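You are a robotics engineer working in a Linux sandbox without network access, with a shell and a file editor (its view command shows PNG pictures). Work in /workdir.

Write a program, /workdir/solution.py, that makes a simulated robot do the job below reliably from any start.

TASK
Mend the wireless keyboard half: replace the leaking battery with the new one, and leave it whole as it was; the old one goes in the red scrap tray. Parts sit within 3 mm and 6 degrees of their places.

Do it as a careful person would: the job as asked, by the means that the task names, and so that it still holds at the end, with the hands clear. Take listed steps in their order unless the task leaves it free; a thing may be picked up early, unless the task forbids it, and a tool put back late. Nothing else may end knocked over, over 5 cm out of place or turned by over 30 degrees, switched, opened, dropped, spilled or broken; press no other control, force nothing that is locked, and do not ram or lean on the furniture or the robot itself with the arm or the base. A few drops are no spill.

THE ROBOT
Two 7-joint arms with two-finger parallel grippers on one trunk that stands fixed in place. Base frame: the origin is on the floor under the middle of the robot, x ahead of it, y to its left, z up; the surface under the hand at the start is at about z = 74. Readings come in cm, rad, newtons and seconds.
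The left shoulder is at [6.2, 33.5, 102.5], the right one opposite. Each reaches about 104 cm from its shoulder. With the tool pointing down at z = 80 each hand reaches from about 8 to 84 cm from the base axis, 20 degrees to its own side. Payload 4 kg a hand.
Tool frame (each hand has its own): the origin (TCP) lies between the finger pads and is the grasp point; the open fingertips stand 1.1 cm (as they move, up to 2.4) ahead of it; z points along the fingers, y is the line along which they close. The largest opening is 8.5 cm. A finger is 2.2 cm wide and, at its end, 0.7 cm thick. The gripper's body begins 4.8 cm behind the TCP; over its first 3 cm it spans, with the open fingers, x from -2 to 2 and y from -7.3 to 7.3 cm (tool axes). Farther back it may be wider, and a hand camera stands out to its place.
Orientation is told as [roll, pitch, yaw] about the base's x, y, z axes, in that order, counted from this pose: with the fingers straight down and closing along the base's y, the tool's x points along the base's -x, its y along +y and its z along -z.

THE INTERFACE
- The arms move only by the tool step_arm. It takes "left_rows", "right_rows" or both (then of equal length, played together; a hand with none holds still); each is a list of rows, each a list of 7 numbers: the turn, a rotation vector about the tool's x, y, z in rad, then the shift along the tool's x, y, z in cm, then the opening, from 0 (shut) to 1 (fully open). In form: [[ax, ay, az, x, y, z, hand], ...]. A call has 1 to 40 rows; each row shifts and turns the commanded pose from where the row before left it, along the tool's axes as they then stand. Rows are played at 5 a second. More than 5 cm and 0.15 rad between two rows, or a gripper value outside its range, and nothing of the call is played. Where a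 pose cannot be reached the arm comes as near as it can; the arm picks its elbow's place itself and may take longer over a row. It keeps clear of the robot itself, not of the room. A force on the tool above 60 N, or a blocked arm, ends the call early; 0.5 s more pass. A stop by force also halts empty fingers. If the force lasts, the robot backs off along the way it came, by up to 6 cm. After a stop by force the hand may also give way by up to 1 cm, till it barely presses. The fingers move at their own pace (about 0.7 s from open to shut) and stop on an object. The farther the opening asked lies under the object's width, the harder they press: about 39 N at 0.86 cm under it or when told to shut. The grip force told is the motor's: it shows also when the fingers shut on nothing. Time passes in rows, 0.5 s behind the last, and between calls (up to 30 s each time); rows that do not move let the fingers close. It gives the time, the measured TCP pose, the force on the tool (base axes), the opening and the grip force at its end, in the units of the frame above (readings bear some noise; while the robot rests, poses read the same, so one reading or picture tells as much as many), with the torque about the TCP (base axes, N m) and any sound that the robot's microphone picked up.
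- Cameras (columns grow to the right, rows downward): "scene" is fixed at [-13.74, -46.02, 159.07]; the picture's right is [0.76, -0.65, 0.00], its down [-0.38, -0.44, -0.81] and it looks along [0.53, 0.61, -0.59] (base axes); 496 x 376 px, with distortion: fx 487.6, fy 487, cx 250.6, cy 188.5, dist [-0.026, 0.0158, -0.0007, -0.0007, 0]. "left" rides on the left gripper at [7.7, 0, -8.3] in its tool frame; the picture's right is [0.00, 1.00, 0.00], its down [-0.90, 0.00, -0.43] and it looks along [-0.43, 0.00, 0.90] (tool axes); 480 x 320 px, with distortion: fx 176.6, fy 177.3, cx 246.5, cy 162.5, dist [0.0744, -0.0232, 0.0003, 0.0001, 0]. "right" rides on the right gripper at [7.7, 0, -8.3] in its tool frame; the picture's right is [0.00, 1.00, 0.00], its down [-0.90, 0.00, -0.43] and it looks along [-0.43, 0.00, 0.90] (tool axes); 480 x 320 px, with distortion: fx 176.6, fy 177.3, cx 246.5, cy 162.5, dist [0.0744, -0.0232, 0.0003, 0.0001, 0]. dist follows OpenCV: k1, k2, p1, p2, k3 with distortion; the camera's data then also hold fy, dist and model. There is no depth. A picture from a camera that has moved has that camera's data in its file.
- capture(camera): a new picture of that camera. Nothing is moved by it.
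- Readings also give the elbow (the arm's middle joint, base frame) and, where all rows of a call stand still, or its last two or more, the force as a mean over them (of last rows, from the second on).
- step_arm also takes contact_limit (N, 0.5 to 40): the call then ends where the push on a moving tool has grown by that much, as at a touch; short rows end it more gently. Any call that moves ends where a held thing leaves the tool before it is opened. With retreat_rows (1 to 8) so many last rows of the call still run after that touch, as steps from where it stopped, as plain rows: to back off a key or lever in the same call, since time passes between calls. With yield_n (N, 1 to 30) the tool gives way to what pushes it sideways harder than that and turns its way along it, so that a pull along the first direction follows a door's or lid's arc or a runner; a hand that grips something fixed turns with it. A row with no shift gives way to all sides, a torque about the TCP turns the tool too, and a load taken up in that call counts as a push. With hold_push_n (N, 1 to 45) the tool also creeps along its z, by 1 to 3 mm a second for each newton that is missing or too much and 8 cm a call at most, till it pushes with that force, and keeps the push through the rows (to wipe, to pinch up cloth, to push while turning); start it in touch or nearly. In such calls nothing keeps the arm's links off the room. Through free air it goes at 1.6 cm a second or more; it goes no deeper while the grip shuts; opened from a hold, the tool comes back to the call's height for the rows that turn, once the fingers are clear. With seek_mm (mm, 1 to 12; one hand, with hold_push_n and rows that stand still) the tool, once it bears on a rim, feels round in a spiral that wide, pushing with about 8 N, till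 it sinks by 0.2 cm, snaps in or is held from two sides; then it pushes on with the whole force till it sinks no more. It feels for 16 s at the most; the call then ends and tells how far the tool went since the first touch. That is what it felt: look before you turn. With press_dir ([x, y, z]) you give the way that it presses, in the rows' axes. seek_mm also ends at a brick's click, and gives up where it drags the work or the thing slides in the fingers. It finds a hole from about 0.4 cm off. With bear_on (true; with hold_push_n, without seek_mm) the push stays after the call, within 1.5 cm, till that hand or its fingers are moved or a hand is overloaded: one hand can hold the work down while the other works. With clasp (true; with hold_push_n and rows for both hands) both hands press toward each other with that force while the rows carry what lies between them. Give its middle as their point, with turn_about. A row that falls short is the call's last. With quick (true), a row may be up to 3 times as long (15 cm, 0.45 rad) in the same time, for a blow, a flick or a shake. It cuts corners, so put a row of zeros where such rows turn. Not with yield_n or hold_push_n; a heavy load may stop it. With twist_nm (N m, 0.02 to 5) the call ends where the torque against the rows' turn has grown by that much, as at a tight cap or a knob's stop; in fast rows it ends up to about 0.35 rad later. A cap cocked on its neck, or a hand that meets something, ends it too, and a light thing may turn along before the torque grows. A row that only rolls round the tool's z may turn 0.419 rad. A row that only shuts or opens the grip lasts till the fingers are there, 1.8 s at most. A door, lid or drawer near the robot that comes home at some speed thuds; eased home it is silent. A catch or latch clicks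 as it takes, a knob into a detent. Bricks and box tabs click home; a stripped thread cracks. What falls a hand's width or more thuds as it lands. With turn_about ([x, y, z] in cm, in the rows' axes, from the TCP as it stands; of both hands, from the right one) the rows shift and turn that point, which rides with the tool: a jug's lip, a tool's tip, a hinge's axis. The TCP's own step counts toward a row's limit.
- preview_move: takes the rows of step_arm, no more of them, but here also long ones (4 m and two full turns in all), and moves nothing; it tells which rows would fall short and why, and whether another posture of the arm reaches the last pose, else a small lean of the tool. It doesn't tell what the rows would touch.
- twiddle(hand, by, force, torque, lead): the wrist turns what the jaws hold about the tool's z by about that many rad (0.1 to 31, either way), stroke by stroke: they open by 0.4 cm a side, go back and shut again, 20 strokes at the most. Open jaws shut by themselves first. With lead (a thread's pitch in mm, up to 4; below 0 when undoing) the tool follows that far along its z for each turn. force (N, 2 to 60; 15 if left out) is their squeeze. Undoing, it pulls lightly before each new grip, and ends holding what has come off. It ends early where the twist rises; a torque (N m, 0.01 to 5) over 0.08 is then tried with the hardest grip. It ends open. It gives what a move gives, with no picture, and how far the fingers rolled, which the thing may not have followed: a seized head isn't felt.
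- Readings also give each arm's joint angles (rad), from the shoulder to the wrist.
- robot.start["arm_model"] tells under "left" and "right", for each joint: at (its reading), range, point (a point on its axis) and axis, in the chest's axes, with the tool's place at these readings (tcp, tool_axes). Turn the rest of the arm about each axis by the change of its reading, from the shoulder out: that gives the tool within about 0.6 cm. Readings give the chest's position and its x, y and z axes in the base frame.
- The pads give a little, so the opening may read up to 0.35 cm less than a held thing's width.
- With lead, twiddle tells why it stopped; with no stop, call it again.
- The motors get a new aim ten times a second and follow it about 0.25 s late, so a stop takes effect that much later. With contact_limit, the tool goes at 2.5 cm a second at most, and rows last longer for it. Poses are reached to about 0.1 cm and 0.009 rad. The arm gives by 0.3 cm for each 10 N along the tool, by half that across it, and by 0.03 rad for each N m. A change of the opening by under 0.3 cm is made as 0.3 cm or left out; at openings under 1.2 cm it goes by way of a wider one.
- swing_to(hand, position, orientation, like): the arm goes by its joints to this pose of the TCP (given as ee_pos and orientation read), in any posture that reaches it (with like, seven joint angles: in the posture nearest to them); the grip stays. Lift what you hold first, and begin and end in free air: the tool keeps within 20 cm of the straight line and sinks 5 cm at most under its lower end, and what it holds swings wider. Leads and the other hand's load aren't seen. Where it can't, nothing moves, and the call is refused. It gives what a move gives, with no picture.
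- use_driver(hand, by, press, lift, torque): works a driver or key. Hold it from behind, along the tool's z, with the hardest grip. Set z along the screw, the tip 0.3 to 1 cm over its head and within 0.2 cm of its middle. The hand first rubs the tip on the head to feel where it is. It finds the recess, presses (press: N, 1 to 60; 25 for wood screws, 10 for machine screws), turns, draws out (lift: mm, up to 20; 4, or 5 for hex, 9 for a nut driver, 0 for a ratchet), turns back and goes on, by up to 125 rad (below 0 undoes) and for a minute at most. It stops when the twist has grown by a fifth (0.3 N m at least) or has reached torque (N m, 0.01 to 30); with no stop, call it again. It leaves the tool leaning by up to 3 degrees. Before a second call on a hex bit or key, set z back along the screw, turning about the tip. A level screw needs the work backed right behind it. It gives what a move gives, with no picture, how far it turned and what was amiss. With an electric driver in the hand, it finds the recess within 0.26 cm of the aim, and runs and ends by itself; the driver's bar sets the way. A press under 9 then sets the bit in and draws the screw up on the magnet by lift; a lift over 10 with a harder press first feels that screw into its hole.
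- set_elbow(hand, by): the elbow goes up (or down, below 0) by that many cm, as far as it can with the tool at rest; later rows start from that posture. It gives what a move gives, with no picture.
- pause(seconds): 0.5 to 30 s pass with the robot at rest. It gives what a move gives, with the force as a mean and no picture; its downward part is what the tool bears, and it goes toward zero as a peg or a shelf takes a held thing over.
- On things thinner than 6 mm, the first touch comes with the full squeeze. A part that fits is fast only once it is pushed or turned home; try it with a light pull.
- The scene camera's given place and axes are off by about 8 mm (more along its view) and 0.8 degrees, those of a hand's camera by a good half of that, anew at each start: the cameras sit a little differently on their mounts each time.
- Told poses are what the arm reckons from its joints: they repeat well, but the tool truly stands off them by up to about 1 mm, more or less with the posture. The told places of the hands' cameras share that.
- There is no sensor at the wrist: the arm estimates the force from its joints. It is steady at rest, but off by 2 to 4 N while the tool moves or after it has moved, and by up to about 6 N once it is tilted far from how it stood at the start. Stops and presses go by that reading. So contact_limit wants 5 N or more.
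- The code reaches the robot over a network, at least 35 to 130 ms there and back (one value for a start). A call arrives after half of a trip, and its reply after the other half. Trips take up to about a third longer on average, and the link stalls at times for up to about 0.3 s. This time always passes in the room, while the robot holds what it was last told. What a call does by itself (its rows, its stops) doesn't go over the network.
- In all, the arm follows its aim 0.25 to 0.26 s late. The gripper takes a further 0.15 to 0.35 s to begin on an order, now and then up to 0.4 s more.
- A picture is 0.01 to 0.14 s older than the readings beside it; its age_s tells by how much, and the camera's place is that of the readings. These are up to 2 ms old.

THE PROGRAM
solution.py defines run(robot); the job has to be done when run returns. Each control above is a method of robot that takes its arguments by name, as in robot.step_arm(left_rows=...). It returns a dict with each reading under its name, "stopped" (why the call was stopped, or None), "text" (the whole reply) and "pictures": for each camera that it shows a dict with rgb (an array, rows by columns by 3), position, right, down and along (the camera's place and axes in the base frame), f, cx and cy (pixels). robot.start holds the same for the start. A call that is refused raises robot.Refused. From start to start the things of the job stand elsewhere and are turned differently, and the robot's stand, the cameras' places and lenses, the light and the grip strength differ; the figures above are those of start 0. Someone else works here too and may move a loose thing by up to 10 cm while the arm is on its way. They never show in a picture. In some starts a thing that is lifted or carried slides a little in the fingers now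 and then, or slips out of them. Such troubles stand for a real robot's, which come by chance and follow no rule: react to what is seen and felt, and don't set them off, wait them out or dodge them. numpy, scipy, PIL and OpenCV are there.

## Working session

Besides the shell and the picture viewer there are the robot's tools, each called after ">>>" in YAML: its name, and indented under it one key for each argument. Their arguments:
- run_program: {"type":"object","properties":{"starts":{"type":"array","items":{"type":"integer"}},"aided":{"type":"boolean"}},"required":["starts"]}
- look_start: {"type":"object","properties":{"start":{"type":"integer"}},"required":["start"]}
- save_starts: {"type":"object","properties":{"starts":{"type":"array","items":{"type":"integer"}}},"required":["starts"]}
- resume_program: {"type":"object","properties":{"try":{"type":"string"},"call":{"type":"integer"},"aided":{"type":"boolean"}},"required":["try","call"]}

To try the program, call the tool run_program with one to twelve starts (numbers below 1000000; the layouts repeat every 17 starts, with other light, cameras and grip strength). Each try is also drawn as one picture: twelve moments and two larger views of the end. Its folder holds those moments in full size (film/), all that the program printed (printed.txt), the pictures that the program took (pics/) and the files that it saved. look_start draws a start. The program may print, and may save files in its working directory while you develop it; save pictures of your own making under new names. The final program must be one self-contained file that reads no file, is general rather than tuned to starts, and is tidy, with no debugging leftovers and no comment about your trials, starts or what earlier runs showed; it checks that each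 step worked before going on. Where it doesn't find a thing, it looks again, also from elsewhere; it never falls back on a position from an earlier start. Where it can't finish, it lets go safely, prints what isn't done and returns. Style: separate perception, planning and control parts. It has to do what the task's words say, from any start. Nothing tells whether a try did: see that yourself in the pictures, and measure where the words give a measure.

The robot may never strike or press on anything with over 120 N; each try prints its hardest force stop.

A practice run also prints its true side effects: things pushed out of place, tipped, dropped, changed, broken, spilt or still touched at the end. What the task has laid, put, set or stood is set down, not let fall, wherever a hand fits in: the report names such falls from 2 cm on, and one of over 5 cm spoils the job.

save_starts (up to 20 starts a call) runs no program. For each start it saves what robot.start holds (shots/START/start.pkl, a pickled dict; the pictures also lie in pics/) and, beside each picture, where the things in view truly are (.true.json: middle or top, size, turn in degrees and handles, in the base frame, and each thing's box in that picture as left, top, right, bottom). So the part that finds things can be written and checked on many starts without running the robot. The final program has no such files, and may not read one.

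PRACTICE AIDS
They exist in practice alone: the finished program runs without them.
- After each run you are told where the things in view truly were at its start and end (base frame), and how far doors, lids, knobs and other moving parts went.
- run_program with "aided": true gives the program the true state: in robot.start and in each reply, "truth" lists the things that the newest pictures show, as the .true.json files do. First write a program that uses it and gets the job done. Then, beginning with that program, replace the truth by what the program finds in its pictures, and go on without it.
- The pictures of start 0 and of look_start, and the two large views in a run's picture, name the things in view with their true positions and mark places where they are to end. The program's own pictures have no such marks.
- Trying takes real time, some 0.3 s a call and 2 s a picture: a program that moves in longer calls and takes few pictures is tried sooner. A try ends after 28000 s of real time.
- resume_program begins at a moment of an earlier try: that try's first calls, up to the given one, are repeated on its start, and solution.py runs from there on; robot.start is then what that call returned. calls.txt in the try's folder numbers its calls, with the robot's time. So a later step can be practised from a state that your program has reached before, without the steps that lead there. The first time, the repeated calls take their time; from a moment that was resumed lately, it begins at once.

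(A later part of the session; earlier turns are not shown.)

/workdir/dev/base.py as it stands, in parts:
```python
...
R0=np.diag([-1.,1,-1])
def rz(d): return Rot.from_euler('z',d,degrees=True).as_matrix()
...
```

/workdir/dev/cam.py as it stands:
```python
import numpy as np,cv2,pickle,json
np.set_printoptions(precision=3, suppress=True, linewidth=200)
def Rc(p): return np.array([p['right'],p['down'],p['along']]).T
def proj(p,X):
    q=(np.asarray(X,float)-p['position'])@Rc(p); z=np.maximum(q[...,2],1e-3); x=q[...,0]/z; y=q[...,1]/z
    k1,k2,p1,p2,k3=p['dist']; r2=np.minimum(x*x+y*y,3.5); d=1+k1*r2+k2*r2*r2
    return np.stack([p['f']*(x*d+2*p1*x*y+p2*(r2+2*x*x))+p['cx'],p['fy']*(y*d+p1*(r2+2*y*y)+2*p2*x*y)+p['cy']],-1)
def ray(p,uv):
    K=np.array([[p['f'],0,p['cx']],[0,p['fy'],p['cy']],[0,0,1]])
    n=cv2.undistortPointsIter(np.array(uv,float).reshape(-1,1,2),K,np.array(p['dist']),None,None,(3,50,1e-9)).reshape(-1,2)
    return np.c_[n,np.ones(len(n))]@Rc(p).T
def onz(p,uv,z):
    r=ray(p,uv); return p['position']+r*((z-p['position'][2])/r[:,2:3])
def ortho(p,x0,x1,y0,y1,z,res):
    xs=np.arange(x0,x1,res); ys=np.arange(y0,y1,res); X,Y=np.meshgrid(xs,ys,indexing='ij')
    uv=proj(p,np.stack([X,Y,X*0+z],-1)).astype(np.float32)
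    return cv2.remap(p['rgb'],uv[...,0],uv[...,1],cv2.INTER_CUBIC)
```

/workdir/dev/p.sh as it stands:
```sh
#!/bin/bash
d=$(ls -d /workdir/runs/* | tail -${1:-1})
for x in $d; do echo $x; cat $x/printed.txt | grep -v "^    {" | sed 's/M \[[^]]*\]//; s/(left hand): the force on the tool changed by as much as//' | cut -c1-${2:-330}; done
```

>>> run_program:
  starts: [4,24,41,11,16,28,10,14]
  aided: true

```text
start 4: the program ran to its end; ended at 165 s after 87 calls; force stops 0; side effects: none; picture: runs/010_start4/film.png
truly, at the start (base frame, cm): wireless keyboard half middle [36.4, 25.1, 75.5], turned -79.0 degrees; new battery middle [47.5, 21.1, 74.5], turned -5.0 degrees; controller guard middle [37.5, 19.6, 77.1], turned -79.0 degrees; red scrap tray top [45.0, 5.0, 74.4], turned -90.0 degrees; red scrap tray middle [45.0, 5.0, 75.2], turned -90.0 degrees; macro pad board middle [36.8, -17.0, 76.4], turned -89.0 degrees; four-key switch plate middle [46.2, -17.0, 75.7], turned -91.0 degrees; board rest middle [41.5, -17.0, 74.7], turned -90.0 degrees; battery leaflet middle [63.6, 20.0, 87.3], turned -90.0 degrees
truly, at the end (base frame, cm): wireless keyboard half middle [36.4, 25.1, 75.5], turned -79.0 degrees; controller guard middle [37.5, 19.6, 77.2], turned -79.0 degrees; leaking battery middle [45.0, 5.0, 74.9], turned -89.0 degrees; red scrap tray top [45.0, 5.0, 74.4], turned -90.0 degrees; red scrap tray middle [45.0, 5.0, 75.2], turned -90.0 degrees; battery leaflet middle [63.6, 20.0, 87.3], turned -90.0 degrees; macro pad board middle [36.8, -17.0, 76.4], turned -89.0 degrees; board rest middle [41.5, -17.0, 74.7], turned -90.0 degrees; four-key switch plate middle [46.2, -17.0, 75.7], turned -91.0 degrees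; macro pad base middle [45.0, -37.5, 75.7], turned -90.0 degrees; macro pad leaflet middle [63.7, -35.5, 87.3], turned -90.0 degrees
] w 4.6 gf 31.2  ['the left tool went since the first touch: [0.01, -0.04, 0.0]']
!! no snap
IH controller guard down [-0.01 -0.01  1.6 ] 0.2 1 4.6 31.2
grip left t 163.5 [37.48, 19.61, 78.81] [0.007, 0.002, 0.189] F [-2.4, -0.8, -0.2] M [-0.03, -0.5, -0.01] w 6.12 gf 0.1  []
 left t 164.6 [37.43, 19.37, 82.73] [-0.005, -0.005, 0.197] F [-1.0, 2.3, -1.6] M [-0.35, -0.32, -0.03] w 6.12 gf 0.1  []

start 24: the program ran to its end; ended at 156 s after 97 calls; force stops 0; side effects: none; picture: runs/010_start24/film.png
truly, at the start (base frame, cm): wireless keyboard half middle [37.6, 24.4, 75.5], turned -91.0 degrees; new battery middle [48.5, 31.8, 74.5], turned 107.0 degrees; controller guard middle [37.6, 18.8, 77.1], turned -91.0 degrees; red scrap tray top [45.0, 5.0, 74.4], turned -90.0 degrees; red scrap tray middle [45.0, 5.0, 75.2], turned -90.0 degrees; macro pad board middle [36.8, -17.0, 76.4], turned -89.0 degrees; board rest middle [41.5, -17.0, 74.7], turned -90.0 degrees; four-key switch plate middle [46.2, -17.0, 75.7], turned -91.0 degrees; battery leaflet middle [63.7, 22.5, 87.3], turned -90.0 degrees
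truly, at the end (base frame, cm): wireless keyboard half middle [37.6, 24.4, 75.5], turned -91.0 degrees; new battery middle [37.5, 18.8, 76.2], turned -91.0 degrees; controller board middle [37.6, 18.8, 77.4], turned -91.0 degrees; controller guard middle [32.1, -4.6, 75.4], turned -82.0 degrees; leaking battery middle [45.0, 4.9, 74.9], turned -90.0 degrees; red scrap tray top [45.0, 5.0, 74.4], turned -90.0 degrees; red scrap tray middle [45.0, 5.0, 75.2], turned -90.0 degrees; battery leaflet middle [63.7, 22.5, 87.3], turned -90.0 degrees; macro pad board middle [36.8, -17.0, 76.4], turned -89.0 degrees; board rest middle [41.5, -17.0, 74.7], turned -90.0 degrees; four-key switch plate middle [46.2, -17.0, 75.7], turned -91.0 degrees; macro pad base middle [45.0, -37.5, 75.7], turned -90.0 degrees; macro pad leaflet middle [63.7, -35.5, 87.3], turned -90.0 degrees
96   2.37] 18.0 0 0.0 27.5
grip left t 153.2 [43.08, 42.18, 77.9] [0.01, 0.002, -0.174] F [0.3, -0.5, 0.5] M [0.2, 0.12, 0.11] w 6.09 gf 0.1  ['hardest press of base, trunk or arm so far: 50 N', 'stops so far: 1']
 left t 155.5 [37.33, 18.78, 83.08] [0.004, 0.004, -0.179] F [0.6, 1.0, 0.4] M [0.05, 0.26, 0.02] w 6.09 gf 0.0  ['hardest press of base, trunk or arm so far: 50 N', 'stops so far: 1']

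start 41: the program ran to its end; ended at 149 s after 87 calls; force stops 0; side effects: none; picture: runs/010_start41/film.png
truly, at the start (base frame, cm): wireless keyboard half middle [37.6, 24.4, 75.5], turned -91.0 degrees; new battery middle [48.5, 31.8, 74.5], turned 107.0 degrees; controller guard middle [37.6, 18.8, 77.1], turned -91.0 degrees; red scrap tray top [45.0, 5.0, 74.4], turned -90.0 degrees; red scrap tray middle [45.0, 5.0, 75.2], turned -90.0 degrees; macro pad board middle [36.8, -17.0, 76.4], turned -89.0 degrees; board rest middle [41.5, -17.0, 74.7], turned -90.0 degrees; four-key switch plate middle [46.2, -17.0, 75.7], turned -91.0 degrees; battery leaflet middle [63.7, 22.5, 87.3], turned -90.0 degrees
truly, at the end (base frame, cm): wireless keyboard half middle [37.6, 24.4, 75.5], turned -91.0 degrees; controller guard middle [37.6, 18.8, 77.2], turned -90.0 degrees; leaking battery middle [44.9, 5.0, 74.9], turned -90.0 degrees; red scrap tray top [45.0, 5.0, 74.4], turned -90.0 degrees; red scrap tray middle [45.0, 5.0, 75.2], turned -90.0 degrees; battery leaflet middle [63.7, 22.5, 87.3], turned -90.0 degrees; macro pad board middle [36.8, -17.0, 76.4], turned -89.0 degrees; board rest middle [41.5, -17.0, 74.7], turned -90.0 degrees; four-key switch plate middle [46.2, -17.0, 75.7], turned -91.0 degrees; macro pad base middle [45.0, -37.5, 75.7], turned -90.0 degrees; macro pad leaflet middle [63.7, -35.5, 87.3], turned -90.0 degrees
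, 0.01] w 4.6 gf 40.9  ['the left tool went since the first touch: [0.02, 0.04, -0.08]']
!! no snap
IH controller guard down [0.04 0.02 1.61] 0.1 1 4.6 40.9
grip left t 147.8 [37.65, 18.86, 78.83] [0.003, 0.005, -0.004] F [0.6, 2.0, 0.6] M [-0.28, 0.14, 0.09] w 6.12 gf 0.0  []
 left t 148.8 [37.68, 18.81, 82.72] [0.003, -0.007, -0.019] F [-0.4, 1.2, -1.8] M [-0.09, 0.05, -0.12] w 6.12 gf 0.2  []

start 11: the program crashed; ended at 44 s after 33 calls; force stops 0; side effects: none; picture: runs/010_start11/film.png
truly, at the start (base frame, cm): wireless keyboard half middle [54.1, 21.6, 75.5], turned -100.0 degrees; new battery middle [49.5, 36.1, 74.5], turned 46.0 degrees; controller guard middle [53.1, 16.1, 77.1], turned -100.0 degrees; red scrap tray top [55.0, 5.0, 74.4], turned -90.0 degrees; macro pad board middle [46.8, -17.0, 76.4], turned -89.0 degrees; board rest middle [51.5, -17.0, 74.7], turned -90.0 degrees; red scrap tray middle [55.0, 5.0, 75.2], turned -90.0 degrees; four-key switch plate middle [56.2, -17.0, 75.7], turned -91.0 degrees; battery leaflet middle [72.2, 21.9, 87.3], turned -90.0 degrees
truly, at the end (base frame, cm): wireless keyboard half middle [54.1, 21.6, 75.5], turned -100.0 degrees; new battery middle [49.5, 36.1, 74.5], turned 46.0 degrees; controller board middle [41.0, 29.0, 74.7], turned -90.0 degrees; controller guard middle [41.0, 3.0, 75.4], turned -90.0 degrees; leaking battery middle [53.1, 16.1, 76.2], turned -100.0 degrees; red scrap tray top [55.0, 5.0, 74.4], turned -90.0 degrees; red scrap tray middle [55.0, 5.0, 75.2], turned -90.0 degrees; battery leaflet middle [72.2, 21.9, 87.3], turned -90.0 degrees; macro pad board middle [46.8, -17.0, 76.4], turned -89.0 degrees; board rest middle [51.5, -17.0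, 74.7], turned -90.0 degrees; four-key switch plate middle [56.2, -17.0, 75.7], turned -91.0 degrees; macro pad base middle [55.0, -37.5, 75.7], turned -90.0 degrees; macro pad leaflet middle [73.7, -35.5, 87.3], turned -90.0 degrees
 0.0] w 6.12 gf 0.0  []
 left t 27.1 [40.98, 3.07, 83.02] [-0.003, -0.002, -0.003] F [-0.6, 0.4, -0.4] M [0.09, -0.05, -0.12] w 6.12 gf 0.1  []
 left t 28.9 [53.02, 16.17, 82.91] [-0.005, 0.007, -0.176] F [0.7, -1.0, 0.0] M [0.24, 0.19, 0.07] w 4.72 gf 0.1  []
 left t 29.8 [53.16, 16.04, 82.05] [0.002, -0.004, -0.174] F [1.3, -0.3, 1.5] M [0.14, 0.37, -0.04] w 4.72 gf 0.0  []
 left t 31.6 [53.13, 16.17, 79.39] [0.002, -0.002, -0.174] F [1.2, -0.4, 1.4] M [0.07, 0.27, 0.04] w 4.72 gf 0.0  []
grip left t 33.3 [53.13, 16.16, 79.42] [0.002, -0.002, -0.173] F [1.3, -0.2, 0.9] M [0.02, 0.2, 0.06] w 3.0 gf 26.9  ['heard: pop']
IH controller board grip [ 0.02 -0.07  2.12] -0.1 0 3.0 26.9
 left t 34.5 [53.07, 16.0, 81.51] [0.002, -0.002, -0.174] F [0.8, -1.4, -1.2] M [0.27, 0.11, -0.03] w 3.0 gf 27.5  []
IH controller board lift [-0.03  0.    2.11] -0.0 0 3.0 27.5
 left t 36.5 [40.97, 29.12, 81.58] [0.002, 0.004, 0.002] F [1.3, 0.1, -0.2] M [-0.08, 0.24, 0.09] w 3.0 gf 26.7  []
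IH controller board carry [-0.04 -0.02  2.18] -0.1 0 3.0 26.7
 left t 38.0 [41.03, 28.97, 77.87] [-0.003, 0.0, 0.0] F [0.1, -1.4, 1.2] M [0.29, 0.07, -0.04] w 3.0 gf 27.5  []
IH controller board above [ 0.03 -0.06  2.17] 0.0 0 3.0 27.5
 left t 40.8 [40.94, 29.02, 76.84] [-0.003, 0.0, 0.0] F [0.4, -0.5, 1.2] M [0.15, 0.1, 0.06] w 3.0 gf 27.3 stopped in row 9 (left hand): the force on the tool changed by as much as w []
IH controller board down [-0.06 -0.01  2.14] 0.0 0 3.0 27.3
grip left t 42.2 [40.94, 29.02, 76.84] [-0.003, 0.0, 0.0] F [1.0, -0.2, 0.6] M [0.17, 0.14, 0.09] w 4.28 gf 0.0  []
 left t 43.4 [40.95, 28.97, 83.03] [0.004, 0.002, 0.0] F [0.2, -0.5, 0.3] M [0.15, -0.04, -0.04] w 4.28 gf 0.1  []
Traceback (most recent call last):
  File "solution.py", line 125, in run
    move('leaking battery',lambda:(P('red scrap tray')[0]+[0,0,.4],0))
    ~~~~^^^^^^^^^^^^^^^^^^^^^^^^^^^^^^^^^^^^^^^^^^^^^^^^^^^^^^^^^^^^^^
  File "solution.py", line 99, in move
    if pick(n):
       ~~~~^^^
  File "solution.py", line 90, in pick
    c,yaw=P(n); g=0.72 if 'guard' in n else 0.55
          ~^^^
  File "solution.py", line 66, in P
    def P(n): t=b.truth[n]; return np.array([*t['centre'][:2],t['foot_top_z'][0]]),wrap(t['yaw']+90,-310)
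                ~~~~~~~^^^
KeyError: 'leaking battery'

start 16: the program ran to its end; ended at 153 s after 86 calls; force stops 0; side effects: none; picture: runs/010_start16/film.png
truly, at the start (base frame, cm): wireless keyboard half middle [50.9, 22.1, 75.5], turned -118.0 degrees; new battery middle [53.8, 37.2, 74.5], turned -44.0 degrees; controller guard middle [48.3, 17.2, 77.1], turned -118.0 degrees; red scrap tray top [55.0, 5.0, 74.4], turned -90.0 degrees; macro pad board middle [46.8, -17.0, 76.4], turned -89.0 degrees; board rest middle [51.5, -17.0, 74.7], turned -90.0 degrees; red scrap tray middle [55.0, 5.0, 75.2], turned -90.0 degrees; four-key switch plate middle [56.2, -17.0, 75.7], turned -91.0 degrees; battery leaflet middle [71.8, 17.6, 87.3], turned -89.0 degrees
truly, at the end (base frame, cm): wireless keyboard half middle [50.9, 22.1, 75.5], turned -118.0 degrees; new battery middle [55.3, 43.9, 74.5], turned -46.0 degrees; controller guard middle [48.3, 17.2, 77.2], turned -119.0 degrees; leaking battery middle [55.1, 4.9, 74.9], turned -90.0 degrees; red scrap tray top [55.0, 5.0, 74.4], turned -90.0 degrees; red scrap tray middle [55.0, 5.0, 75.2], turned -90.0 degrees; battery leaflet middle [71.8, 17.6, 87.3], turned -89.0 degrees; macro pad board middle [46.8, -17.0, 76.4], turned -89.0 degrees; board rest middle [51.5, -17.0, 74.7], turned -90.0 degrees; four-key switch plate middle [56.2, -17.0, 75.7], turned -91.0 degrees; macro pad base middle [55.0, -37.5, 75.7], turned -90.0 degrees; macro pad leaflet middle [73.7, -35.5, 87.3], turned -90.0 degrees
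] w 4.65 gf 20.7  ['the left tool went since the first touch: [-0.02, -0.03, -0.01]']
!! no snap
IH controller guard down [0.   0.03 1.57] -0.2 0 4.65 20.7
grip left t 152.1 [48.26, 17.18, 78.78] [0.002, -0.005, -0.503] F [1.6, 0.8, -1.2] M [-0.22, 0.37, -0.14] w 6.17 gf 0.1  []
 left t 153.1 [48.21, 17.12, 82.69] [0.005, 0.009, -0.494] F [1.5, 2.4, -0.4] M [-0.43, 0.28, -0.16] w 6.17 gf 0.2  []

start 28: the program ran to its end; ended at 153 s after 88 calls; force stops 0; side effects: none; picture: runs/010_start28/film.png
truly, at the start (base frame, cm): wireless keyboard half middle [54.1, 21.6, 75.5], turned -100.0 degrees; new battery middle [49.5, 36.1, 74.5], turned 46.0 degrees; controller guard middle [53.1, 16.1, 77.1], turned -100.0 degrees; red scrap tray top [55.0, 5.0, 74.4], turned -90.0 degrees; red scrap tray middle [55.0, 5.0, 75.2], turned -90.0 degrees; macro pad board middle [46.8, -17.0, 76.4], turned -89.0 degrees; board rest middle [51.5, -17.0, 74.7], turned -90.0 degrees; four-key switch plate middle [56.2, -17.0, 75.7], turned -91.0 degrees; battery leaflet middle [72.2, 21.9, 87.3], turned -90.0 degrees
truly, at the end (base frame, cm): wireless keyboard half middle [54.1, 21.6, 75.5], turned -100.0 degrees; controller guard middle [53.1, 16.0, 77.2], turned -100.0 degrees; leaking battery middle [55.0, 5.0, 74.9], turned -89.0 degrees; red scrap tray top [55.0, 5.0, 74.4], turned -90.0 degrees; red scrap tray middle [55.0, 5.0, 75.2], turned -90.0 degrees; battery leaflet middle [72.2, 21.9, 87.3], turned -90.0 degrees; macro pad board middle [46.8, -17.0, 76.4], turned -89.0 degrees; four-key switch plate middle [56.2, -17.0, 75.7], turned -91.0 degrees; board rest middle [51.5, -17.0, 74.7], turned -90.0 degrees; macro pad base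 middle [55.0, -37.5, 75.7], turned -90.0 degrees; macro pad leaflet middle [73.7, -35.5, 87.3], turned -90.0 degrees
0.02] w 4.64 gf 36.5  ['the left tool went since the first touch: [-0.02, -0.01, 0.0]']
!! no snap
IH controller guard down [-0.1  -0.06  1.64] -0.1 1 4.64 36.5
grip left t 152.1 [53.01, 16.08, 78.86] [0.002, -0.007, -0.173] F [1.1, 1.5, 0.7] M [-0.28, 0.45, -0.25] w 6.12 gf 0.0  []
 left t 153.1 [52.91, 15.91, 82.62] [0.0, 0.005, -0.173] F [1.3, 0.0, 0.6] M [0.03, 0.39, -0.18] w 6.12 gf 0.0  []

start 10: the program crashed; ended at 29 s after 20 calls; force stops 0; side effects: none; picture: runs/010_start10/film.png
truly, at the start (base frame, cm): wireless keyboard half middle [48.9, 29.0, 75.5], turned -83.0 degrees; new battery middle [61.4, 24.3, 74.5], turned 145.0 degrees; controller guard middle [49.5, 23.5, 77.1], turned -83.0 degrees; red scrap tray top [60.0, 10.0, 74.4], turned -90.0 degrees; macro pad board middle [51.8, -12.0, 76.4], turned -89.0 degrees; board rest middle [56.5, -12.0, 74.7], turned -90.0 degrees; four-key switch plate middle [61.2, -12.0, 75.7], turned -91.0 degrees; red scrap tray middle [60.0, 10.0, 75.2], turned -90.0 degrees
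truly, at the end (base frame, cm): wireless keyboard half middle [48.9, 29.0, 75.5], turned -83.0 degrees; new battery middle [61.4, 24.3, 74.5], turned 145.0 degrees; controller board middle [49.5, 23.5, 77.3], turned -83.0 degrees; controller guard middle [64.0, 41.0, 75.4], turned -90.0 degrees; leaking battery middle [49.5, 23.5, 76.2], turned -83.0 degrees; red scrap tray top [60.0, 10.0, 74.4], turned -90.0 degrees; battery leaflet middle [77.0, 22.9, 87.3], turned -93.0 degrees; red scrap tray middle [60.0, 10.0, 75.2], turned -90.0 degrees; macro pad board middle [51.8, -12.0, 76.4], turned -89.0 degrees; board rest middle [56.5, -12.0, 74.7], turned -90.0 degrees; macro pad base middle [60.0, -32.5, 75.7], turned -90.0 degrees; four-key switch plate middle [61.2, -12.0, 75.7], turned -91.0 degrees
0.0  []
 left t 11.7 [51.9, 29.28, 85.03] [0.0, -0.006, 0.124] F [-0.7, -0.3, -0.4] M [-0.02, -0.08, 0.05] w 8.53 gf 0.1  []
 left t 13.0 [49.43, 23.63, 82.99] [0.0, 0.003, 0.124] F [0.0, 0.3, -0.7] M [0.02, 0.0, -0.05] w 6.12 gf 0.1  []
 left t 13.9 [49.51, 23.5, 82.03] [-0.003, 0.005, 0.124] F [0.3, -0.5, 0.5] M [0.1, -0.04, 0.18] w 6.12 gf 0.1  []
 left t 15.9 [49.47, 23.51, 78.65] [0.0, -0.003, 0.115] F [-0.1, -0.1, 0.3] M [0.0, -0.03, 0.08] w 6.12 gf 0.1  []
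grip left t 17.7 [49.49, 23.46, 78.69] [-0.002, -0.001, 0.115] F [-3.3, -0.6, 0.8] M [-0.27, -0.21, 0.03] w 4.63 gf 25.5  []
IH controller guard grip [-0.01  0.04  1.59] 0.4 0 4.63 25.5
 left t 18.9 [49.53, 23.52, 81.51] [0.004, -0.005, 0.125] F [-0.7, -1.9, -1.5] M [0.15, -0.09, -0.03] w 4.63 gf 25.5  ['heard: pop']
IH controller guard lift [-0.06 -0.04  1.61] -0.2 0 4.63 25.5
 left t 21.3 [64.08, 41.01, 81.37] [0.0, -0.002, -0.005] F [-0.9, -1.0, -1.0] M [-0.05, -0.22, 0.06] w 4.63 gf 25.7  []
IH controller guard carry [-0.02 -0.01  1.57] 0.3 0 4.63 25.7
 left t 22.8 [63.91, 41.01, 78.05] [-0.002, 0.004, 0.005] F [0.4, -0.5, 0.4] M [-0.03, 0.08, 0.14] w 4.63 gf 25.8  []
IH controller guard above [-0.1  -0.01  1.65] -0.3 0 4.63 25.8
 left t 25.7 [64.01, 40.94, 77.01] [-0.002, 0.001, -0.005] F [-0.4, -0.6, 1.3] M [-0.05, 0.07, 0.08] w 4.63 gf 25.9 stopped in row 10 (left hand): the force on the tool changed by as much as  []
IH controller guard down [ 0.01 -0.04  1.61] 0.3 0 4.63 25.9
grip left t 27.3 [64.01, 40.95, 77.01] [-0.002, 0.001, -0.004] F [-0.2, -0.2, 0.2] M [-0.04, 0.11, 0.08] w 6.12 gf 0.0  []
 left t 28.4 [63.96, 41.03, 82.98] [0.005, 0.0, 0.003] F [-0.2, 0.1, -0.1] M [-0.03, -0.09, -0.08] w 6.12 gf 0.0  []
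Traceback (most recent call last):
  File "solution.py", line 124, in run
    move('controller guard',spot); move('controller board',spot)
                                   ~~~~^^^^^^^^^^^^^^^^^^^^^^^^^
  File "solution.py", line 99, in move
    if pick(n):
       ~~~~^^^
  File "solution.py", line 90, in pick
    c,yaw=P(n); g=0.72 if 'guard' in n else 0.55
          ~^^^
  File "solution.py", line 66, in P
    def P(n): t=b.truth[n]; return np.array([*t['centre'][:2],t['foot_top_z'][0]]),wrap(t['yaw']+90,-310)
                ~~~~~~~^^^
KeyError: 'controller board'

start 14: the program ran to its end; ended at 148 s after 87 calls; force stops 0; side effects: none; picture: runs/010_start14/film.png
truly, at the start (base frame, cm): wireless keyboard half middle [47.6, 23.2, 75.5], turned -96.0 degrees; new battery middle [58.1, 28.4, 74.5], turned 82.0 degrees; controller guard middle [47.1, 17.6, 77.1], turned -96.0 degrees; red scrap tray top [55.0, 5.0, 74.4], turned -90.0 degrees; red scrap tray middle [55.0, 5.0, 75.2], turned -90.0 degrees; macro pad board middle [46.8, -17.0, 76.4], turned -89.0 degrees; board rest middle [51.5, -17.0, 74.7], turned -90.0 degrees; four-key switch plate middle [56.2, -17.0, 75.7], turned -91.0 degrees; battery leaflet middle [73.4, 22.0, 87.3], turned -90.0 degrees
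truly, at the end (base frame, cm): wireless keyboard half middle [47.6, 23.2, 75.5], turned -96.0 degrees; controller guard middle [47.0, 17.6, 77.2], turned -96.0 degrees; leaking battery middle [55.0, 4.9, 74.9], turned -89.0 degrees; red scrap tray top [55.0, 5.0, 74.4], turned -90.0 degrees; red scrap tray middle [55.0, 5.0, 75.2], turned -90.0 degrees; battery leaflet middle [73.4, 22.0, 87.3], turned -90.0 degrees; macro pad board middle [46.8, -17.0, 76.4], turned -89.0 degrees; board rest middle [51.5, -17.0, 74.7], turned -90.0 degrees; four-key switch plate middle [56.2, -17.0, 75.7], turned -91.0 degrees; macro pad base middle [55.0, -37.5, 75.7], turned -90.0 degrees; macro pad leaflet middle [73.7, -35.5, 87.3], turned -90.0 degrees
] w 4.59 gf 31.6  ['the left tool went since the first touch: [-0.02, 0.0, 0.0]']
!! no snap
IH controller guard down [ 0.02 -0.04  1.7 ] 0.3 0 4.59 31.6
grip left t 146.8 [47.01, 17.64, 78.92] [0.003, -0.005, -0.108] F [-0.1, -0.9, -1.1] M [0.05, -0.07, 0.04] w 6.13 gf 0.0  []
 left t 147.8 [46.72, 17.24, 82.64] [-0.009, 0.005, -0.108] F [0.3, 0.0, -1.9] M [-0.19, -0.08, -0.3] w 6.13 gf 0.1  []
```

```bash
cd /workdir; dev/p.sh 8 | grep -E '^(/work|!!)'
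```

```text
/workdir/runs/010_start10
/workdir/runs/010_start11
/workdir/runs/010_start14
!! no snap
/workdir/runs/010_start16
!! MOVED new battery [53.8, 37.2, 74.5] -44.0 -> [53.9, 37.6, 74.6] -44.0 0 t 63.4
!! MOVED new battery [53.9, 37.6, 74.6] -44.0 -> [54.1, 38.5, 74.6] -44.0 0 t 63.4
!! MOVED new battery [54.1, 38.5, 74.6] -44.0 -> [55.3, 43.9, 74.5] -46.0 0 t 64.2
!! no snap
!! no snap
/workdir/runs/010_start24
!! STOP stopped in row 13 (left hand): the arm was blocked (upper arm on something outside); the commanded pose is now the measured one
!! no snap
!! MOVED controller guard [30.9, 3.0, 75.4] -90.0 -> [31.8, -3.4, 75.4] -82.0 0 t 113.5
!! MOVED controller guard [31.8, -3.4, 75.4] -82.0 -> [31.9, -3.8, 75.4] -80.0 0 t 113.5
!! STOP stopped in row 3 (left hand): the held thing left the tool; the commanded pose is now the measured one
!! lost {'name': 'controller guard', 'centre': [32.1, -4.6, 75.4], 'size': [4.6, 7.8, 2.8], 'yaw': -82.0, 'tilt': 0, 'foot_top_z': [74.0, 76.8]}
!! lost {'name': 'controller guard', 'centre': [32.1, -4.6, 75.4], 'size': [4.6, 7.8, 2.8], 'yaw': -82.0, 'tilt': 0, 'foot_top_z': [74.0, 76.8]}
!! no snap
/workdir/runs/010_start28
!! no snap
!! no snap
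/workdir/runs/010_start4
!! no snap
!! no snap
/workdir/runs/010_start41
!! no snap
!! no snap
```

```bash
cd /workdir; grep -B4 -A2 "!! STOP.*blocked" runs/010_start24/printed.txt | cut -c1-250; for s in 4 24 41 16 28 14; do echo == $s; grep "^IH" runs/010_start$s/printed.txt | grep -E "grip|above|snap" | sed 's/IH //; s/controller //' | awk '{printf "%s | ", $0} /above/{print ""}'; done | cut -c1-200
```

```text
 right t 2.5 [36.97, -25.03, 105.04] [0.002, 0.0, 0.0] F [0.0, 0.3, -1.3] M [-0.04, -0.01, 0.07] w 8.52 gf 0.0  []
!! STOP stopped in row 13 (left hand): the arm was blocked (upper arm on something outside); the commanded pose is now the measured one
 left t 6.3 [33.08, 27.98, 91.75] [0.016, 0.021, -1.515] F [0.3, 0.0, 0.0] M [0.1, 0.11, 0.0] w 8.52 gf 0.0 stopped in row 13 (left hand): the arm was blocked (upper arm on something  ['the left upper arm leant on something, up to 51 N', 'hardest pre
 left t 7.7 [38.62, 21.56, 84.98] [-0.007, 0.005, -1.241] F [-0.4, -0.7, 1.0] M [0.08, -0.03, 0.22] w 8.52 gf 0.0  ['hardest press of base, trunk or arm so far: 50 N', 'stops so far: 1']
== 4
guard grip [-0.01 -0.01  1.66] 0.3 0 4.64 30.4 | guard above [0.08 0.   1.58] 0.7 0 4.64 30.1 | 
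board grip [ 0.03 -0.02  2.15] -0.0 0 3.0 30.8 | board above [ 0.02 -0.04  2.13] -0.1 1 3.0 30.5 | 
leaking battery grip [0.02 0.02 2.07] -0.2 0 3.0 30.5 | leaking battery above [ 0.13 -0.05  2.16] -0.6 0 3.0 30.7 | 
new battery grip [ 0.01 -0.02  2.14] -0.0 0 3.0 30.6 | new battery above [0.01 0.03 2.12] -0.2 0 3.0 30.2 | 
board grip [ 0.03 -0.08  2.05] 0.2 0 3.0 30.8 | board above [ 0.   -0.03  2.08] -0.2 0 3.0 30.9 | 
guard grip [-0.01 -0.02  1.58] 0.1 0 4.64 30.5 | guard above [-0.   -0.01  1.58] 0.1 0 4.64 30.8 | 
== 24
guard grip [ 0.1  -0.08  1.66] -0.2 0 4.59 34.5 | guard above [ 0.13 -0.15  1.61] 0.6 0 4.59 34.5 | 
board grip [ 0.04 -0.12  2.13] -0.1 0 3.0 34.9 | board above [ 0.03 -0.15  2.13] 0.5 0 3.0 35.5 | 
leaking battery grip [ 0.09 -0.08  2.17] -0.1 0 3.0 34.6 | leaking battery above [ 0.23 -0.12  2.16] 0.2 1 3.0 34.8 | 
new battery grip [0.01 0.05 2.18] 0.5 0 3.0 34.7 | new battery above [ 0.   -0.13  2.28] -0.1 1 3.0 34.6 | 
board grip [-0.04 -0.18  2.08] -0.1 0 3.0 34.5 | board above [-0.05 -0.11  2.14] -0.1 0 3.0 35.1 | 
guard grip [ 0.17 -2.19  3.7 ] 0.0 0 0.0 25.1 | guard grip [ 0.04 -1.41  7.43] 0.6 0 0.0 27.5 | guard above [  2.7  -47.96  10.42] 18.0 0 0.0 27.9 | 
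== 41
guard grip [ 0.05 -0.01  1.66] -0.2 0 4.6 41.6 | guard above [0.04 0.03 2.17] 0.0 0 4.6 42.4 | 
board grip [-0.03  0.01  2.05] 0.1 0 3.0 42.0 | board above [-0.03  0.04  2.5 ] 0.2 0 2.88 41.9 | 
leaking battery grip [0.07 0.02 2.08] -0.0 0 3.0 40.9 | leaking battery above [ 0.1  -0.03  2.1 ] -0.1 0 3.0 41.4 | 
new battery grip [0.01 0.05 2.1 ] 0.2 0 3.0 41.5 | new battery above [ 0.04 -0.03  2.14] -0.2 1 3.0 41.4 | 
board grip [-0.03 -0.    2.09] -0.2 0 3.0 41.7 | board above [-0.07  0.05  2.03] -0.1 0 3.0 41.7 | 
guard grip [-0.01 -0.06  1.6 ] -0.2 0 4.64 40.7 | guard above [0.06 0.04 1.6 ] -0.6 1 4.64 41.6 | 
== 16
guard grip [0.08 0.   1.62] 0.0 0 4.59 21.0 | guard above [ 0.06 -0.02  1.64] 0.1 0 4.59 21.0 | 
board grip [0.02 0.06 2.08] 0.0 0 3.0 20.7 | board above [ 0.04 -0.02  2.45] 0.2 2 2.9 20.7 | 
leaking battery grip [-0.04 -0.01  2.03] -0.4 0 3.0 20.5 | leaking battery above [ 0.02 -0.03  2.11] 0.3 1 3.0 21.3 | 
new battery grip [-4.68  2.8   2.21] -2.2 0 0.0 16.6 | new battery above [55.08  4.67  9.7 ] 143.8 0 0.0 16.8 | 
board grip [-0.01 -0.02  2.09] 0.3 0 3.0 20.5 | board above [-0.06 -0.05  2.36] 0.3 0 3.0 21.1 | 
guard grip [ 0.04 -0.03  1.57] 0.2 0 4.59 20.5 | guard above [0.09 0.04 1.59] 0.1 0 4.59 20.3 | 
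== 28
guard grip [-0.08 -0.01  1.66] 0.1 0 4.64 37.0 | guard above [-0.06 -0.    1.6 ] -0.1 0 4.64 36.7 | 
board grip [-0.   -0.04  2.05] -0.2 0 3.0 36.5 | board above [ 0.02 -0.03  2.05] -0.2 0 3.0 37.0 | 
leaking battery grip [-0.05 -0.    2.12] -0.8 0 3.04 37.0 | leaking battery above [-0.07 -0.03  2.16] -0.8 1 3.04 36.6 | 
new battery grip [ 0.01 -0.01  2.13] 0.2 0 3.0 37.0 | new battery above [-0.1  -0.07  2.13] 0.8 1 3.0 36.6 | 
board grip [ 0.05 -0.04  2.07] -0.2 0 3.0 36.5 | board above [ 0.01 -0.06  2.14] -0.1 0 3.0 36.9 | 
guard grip [-0.08 -0.02  1.62] -0.1 0 4.64 37.2 | guard above [-0.13 -0.07  1.63] -0.3 0 4.64 36.7 | 
== 14
guard grip [ 0.06 -0.02  1.64] -0.3 0 4.59 31.4 | guard above [0.14 0.   1.67] 0.0 1 4.59 31.4 | 
board grip [-0.03 -0.06  2.06] 0.4 0 3.0 32.1 | board above [-0.01 -0.    2.11] 1.0 1 3.0 32.0 | 
leaking battery grip [ 0.17 -0.01  2.06] 0.0 0 3.0 31.8 | leaking battery above [ 0.12 -0.07  2.17] 0.2 1 3.0 31.9 | 
new battery grip [-0.03  0.04  2.14] -0.0 0 3.0 31.6 | new battery above [-0.04 -0.03  2.27] 0.1 0 3.0 31.4 | 
board grip [ 0.06 -0.05  2.15] -0.0 0 3.0 31.6 | board above [ 0.11 -0.01  2.2 ] 0.0 0 3.0 31.3 | 
snap | guard grip [ 0.04 -0.06  1.7 ] -0.2 0 4.59 31.5 | guard above [0.03 0.01 1.66] 0.1 0 4.59 31.5 | 
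```

View /workdir/runs/010_start24/film.png

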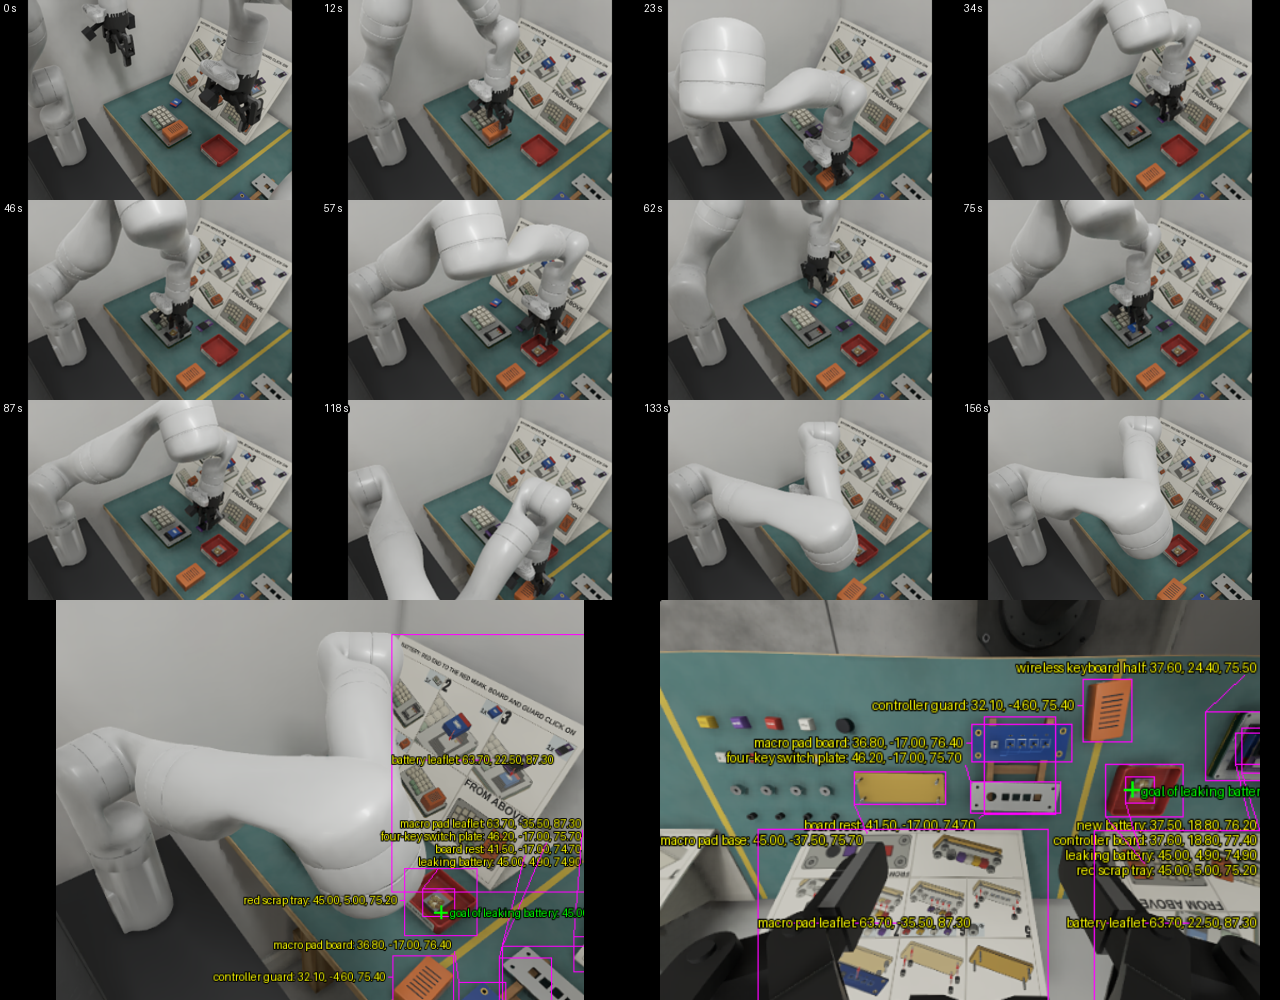

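```bash
cd /workdir/dev; cat > k1.py <<'E'
import numpy as np,pickle,re
from scipy.spatial.transform import Rotation as Rot
np.set_printoptions(precision=3, suppress=True, linewidth=200)
from base import rz,R0
d=pickle.load(open('../shots/7/start.pkl','rb')); m=d['arm_model']['left']
def fk(q):
    R=np.eye(3); t=np.zeros(3); P=[];A=[]
    for i in range(7):
        p=np.array(m['point'][i]); a=np.array(m['axis'][i]); P.append(R@p+t); A.append(R@a)
        r=Rot.from_rotvec(a*(q[i]-m['at'][i])).as_matrix(); t=t+R@(p-r@p); R=R@r
    o=np.array(d['chest position'])
    return R@m['tcp']+t+o,R@np.array(m['tool_axes']).T,np.array(P)+o,np.array(A)
J=[]
for l in open('../runs/009_start7/printed.txt'):
    if l.startswith('J'):
        v=list(map(float,re.findall(r'-?[\d.]+',l))); J.append((np.array(v[:3]),v[3],np.array(v[4:11]),v[11:]))
for a,b in zip(J,J[1:]):
    q=a[2].copy()
    for s in np.linspace(0,1,30):
        p=a[0]+(b[0]-a[0])*s; R=rz(a[1]+(b[1]-a[1])*s)@R0
        for it in range(3):
            t,r,P,A=fk(q); Jm=np.r_[np.cross(A,t-P).T/100,A.T]
            q+=np.linalg.pinv(Jm)@np.r_[(p-t)/100,Rot.from_matrix(R@r.T).as_rotvec()]
    print(b[1],q-b[2],fk(q)[2][3]-b[3],fk(b[2])[0]-b[0])
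for s in range(17):
    e=pickle.load(open(f'../shots/{s}/start.pkl','rb')); print(s,e['left_joint angles'],e['left_elbow'],e['right_elbow'])
E
python3 k1.py
cat > g1.py <<'E'
from cam import *
from scipy.optimize import least_squares
from scipy.spatial.transform import Rotation as Rot
from base import rz
V=[('002_start7',n) for n in['a0','a1']]+[('003_start7','a2')]+[('004_start7',n) for n in['b0','b1','b2','b3']]
V2=[('005_start7',n) for n in['c0','c1','c2','d0','d1','d2']]+[('006_start7','n2')]
def load(r,n): return pickle.load(open(f'../runs/{r}/{n}.pkl','rb'))
def dots(p,X):
    out=[]; g=p['rgb'].astype(np.float32).mean(2); g1=cv2.morphologyEx(g,cv2.MORPH_BLACKHAT,cv2.getStructuringElement(cv2.MORPH_ELLIPSE,(11,11))); gb=cv2.GaussianBlur(g1,(0,0),1.5)
    for i,(u,v) in enumerate(proj(p,X).round().astype(int)):
        if not(0<u<480 and 0<v<320): continue
        u0,v0=max(u-14,0),max(v-14,0)
        w=gb[v0:v+15,u0:u+15]; y,x=np.unravel_index(w.argmax(),w.shape); x+=u0;y+=v0
        if x>473 or y<6: continue
        w=g1[y-6:y+7,x-6:x+7]; w=np.maximum(w-0.45*w.max(),0); Y,Xx=np.mgrid[-6:7,-6:7]
        out.append((i,np.array([x+(w*Xx).sum()/w.sum(),y+(w*Y).sum()/w.sum()])))
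    return out
S=np.array([[1,1],[1,-1],[-1,1],[-1,-1]])
def pts(k,a,b): return np.c_[S*[a,b],np.zeros(4)]@rz(k[3]).T+k[:3]
def fix(p,h):
    t,R=p['tool']['left']; q=dict(p); q['position']=p['position']+R@h[:3]; r=Rot.from_rotvec(R@h[3:]).as_matrix()
    for k in['right','down','along']: q[k]=r@p[k]
    return q
P=[load(*v) for v in V+V2]; D=[dots(p,pts([37.6,24.4,75.7,-91],8.3,4.7)) for p in P]
def res(x):
    r=[]
    for j,(p,d) in enumerate(zip(P,D)):
        k=x[6:10] if j<len(V) else np.r_[x[12:14],x[8],x[14]]
        uv=proj(fix(p,x[:6]),pts(k,x[10],x[11])); r+=[uv[i]-o for i,o in d]
    return np.r_[np.ravel(r),(x[8]-75.72)*20]
s=least_squares(res,np.r_[np.zeros(6),37.6,24.4,75.7,-91,8.3,4.7,37.6,24.4,-91],loss='soft_l1',f_scale=0.3)
s=least_squares(res,s.x,loss='cauchy',f_scale=0.3)
print(s.x,np.median(np.abs(s.fun)))
def loc(j):
    p=fix(P[j],s.x[:6]); k=s.x[6:10] if j<len(V) else np.r_[s.x[12:14],s.x[8],s.x[14]]; R=rz(k[3])
    p['position']=R.T@(p['position']-k[:3])+[0,0,1.72]
    for a in['right','down','along']: p[a]=R.T@p[a]
    return p
def orth(p,x0,x1,y0,y1,z,res=0.02):
    X,Y=np.meshgrid(np.arange(x0,x1,res),np.arange(y1,y0,-res)); uv=proj(p,np.stack([X,Y,X*0+z],-1)).astype(np.float32)
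    o=cv2.remap(p['rgb'],uv[...,0],uv[...,1],cv2.INTER_CUBIC); o=(255*(o/255.)**0.7).astype(np.uint8)
    for v in range(int(x0),int(x1)+1):
        if x0<v<x1: cv2.putText(o,str(v),(int((v-x0)/res),10),0,0.35,(255,255,0),1); o[::5,int((v-x0)/res)]=[255,255,0]
    for v in range(int(y0),int(y1)+1):
        if y0<v<y1: cv2.putText(o,str(v),(0,int((y1-v)/res)),0,0.35,(255,255,0),1); o[int((y1-v)/res),::5]=[255,255,0]
    return o
if __name__=='__main__':
    a=np.hstack([orth(loc(10),-9.5,9.5,-6,6,1.7),orth(loc(3),-9.5,9.5,-6,6,3.1)])
    b=np.hstack([orth(loc(j),2.6,8.6,-5,5,z) for j,z in[(1,4.5),(3,3.3),(5,3.3),(13,2.8),(7,2.8),(11,2.0)]])
    cv2.imwrite('m.png',np.vstack([a,np.pad(b,((0,0),(0,a.shape[1]-b.shape[1]),(0,0)))])[:,:,::-1])
E
python3 g1.py
```

```text
-330.0 [-0.004 -0.002 -0.    -0.    -0.004  0.001  0.003] [0.069 0.001 0.009] [-0.002 -0.072  0.072]
-350.0 [-0.019  0.004 -0.026  0.     0.012 -0.005 -0.008] [0.083 0.389 0.032] [-0.09   0.042 -0.02 ]
-350.0 [ 0.01  -0.002  0.015 -0.    -0.011  0.003  0.008] [-0.075 -0.223 -0.087] [ 0.005 -0.032 -0.003]
-270.0 [-0.001 -0.     0.001  0.001 -0.001  0.     0.006] [-0.034 -0.    -0.017] [ 0.052 -0.067  0.028]
-180.0 [-0.004  0.001 -0.004 -0.006  0.004  0.005 -0.002] [ 0.116  0.043 -0.027] [-0.085  0.03  -0.069]
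-180.0 [ 0.006 -0.008  0.008 -0.004  0.     0.01  -0.002] [-0.006 -0.265 -0.215] [0.031 0.033 0.015]
-180.0 [-0.001  0.001  0.002  0.002 -0.005 -0.001  0.004] [0.019 0.027 0.044] [-0.073 -0.04  -0.043]
-90.0 [-0.003  0.004 -0.008 -0.001  0.003 -0.005 -0.003] [0.098 0.174 0.17 ] [0.007 0.034 0.068]
-45.0 [-0.001  0.001 -0.002 -0.001 -0.001 -0.003 -0.   ] [0.01  0.004 0.006] [-0.1    0.004 -0.001]
-20.0 [ 0.001 -0.002  0.001 -0.008  0.006  0.004 -0.006] [ 0.017 -0.    -0.011] [-0.024  0.033 -0.053]
0.0 [ 0.004 -0.002  0.004  0.003 -0.004 -0.001  0.002] [-0.154 -0.049 -0.058] [-0.019  0.046 -0.02 ]
20.0 [-0.004 -0.003 -0.     0.001 -0.003  0.002 -0.002] [ 0.127  0.021 -0.087] [-0.011 -0.091  0.093]
-90.0 [ 0.005 -0.004  0.006  0.001 -0.002  0.002 -0.003] [-0.113 -0.151 -0.189] [ 0.057  0.02  -0.003]
0 [0.386, 0.365, 0.794, 1.613, -0.269, 1.276, -2.688] [20.59, 27.9, 141.59] [24.09, -26.91, 139.99]
1 [0.215, 0.237, 0.531, 1.625, -0.124, 1.312, -2.805] [16.11, 31.42, 143.3] [16.02, -22.8, 142.02]
2 [-2.22, -0.565, -1.262, 1.703, -0.539, 1.623, -2.161] [19.2, 13.99, 137.71] [16.2, -25.71, 142.62]
3 [0.07, 0.18, 0.538, 1.531, -0.094, 1.459, -2.669] [13.79, 33.1, 143.8] [16.9, -22.79, 141.8]
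4 [-1.398, -0.641, -0.784, 2.213, -0.44, 1.429, -2.353] [0.89, 7.99, 136.01] [16.89, -21.71, 141.49]
5 [0.377, 0.469, -0.34, 1.44, 0.159, 1.26, 2.41] [23.69, 26.61, 140.08] [23.41, -22.19, 139.21]
6 [0.429, 0.49, 0.995, 1.534, -0.419, 1.342, -2.534] [24.81, 25.29, 139.29] [16.21, -23.41, 142.19]
7 [-2.253, -0.586, -1.384, 1.895, -0.586, 1.401, -2.126] [20.19, 13.91, 137.18] [16.4, -23.18, 142.11]
8 [-2.197, -0.515, -1.326, 1.782, -0.501, 1.504, -2.197] [17.59, 15.21, 138.8] [15.91, -26.21, 142.79]
9 [-0.267, -0.045, 0.143, 1.951, 0.007, 1.234, -2.737] [4.11, 33.01, 144.5] [18.52, -18.99, 140.19]
10 [0.454, 0.279, 1.011, 1.497, -0.236, 1.494, -2.585] [17.19, 28.5, 142.79] [17.6, -22.61, 141.6]
11 [-2.265, -0.689, -1.395, 1.892, -0.686, 1.431, -2.108] [22.6, 11.4, 134.51] [16.3, -26.2, 142.7]
12 [0.499, 0.312, 1.091, 1.59, -0.279, 1.41, -2.524] [18.21, 27.29, 142.41] [17.3, -19.6, 140.8]
13 [-0.021, 0.126, 0.433, 1.581, -0.056, 1.445, -2.686] [11.49, 33.69, 144.2] [18.32, -19.7, 140.51]
14 [-1.676, -0.464, -1.037, 1.848, -0.396, 1.545, -2.443] [7.2, 13.7, 139.79] [18.29, -20.8, 140.79]
15 [0.625, 0.459, 1.276, 1.541, -0.442, 1.47, -2.473] [22.09, 22.59, 139.92] [18.4, -21.32, 141.0]
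16 [0.401, 0.347, 0.871, 1.648, -0.276, 1.276, -2.621] [19.92, 27.91, 141.89] [15.88, -26.51, 142.79]
[ -1.058  -0.328   0.481  -0.006   0.003   0.     37.676  24.368  75.72  -90.468   8.379   4.725  37.689  24.35  -90.511] 0.274571011205893
```

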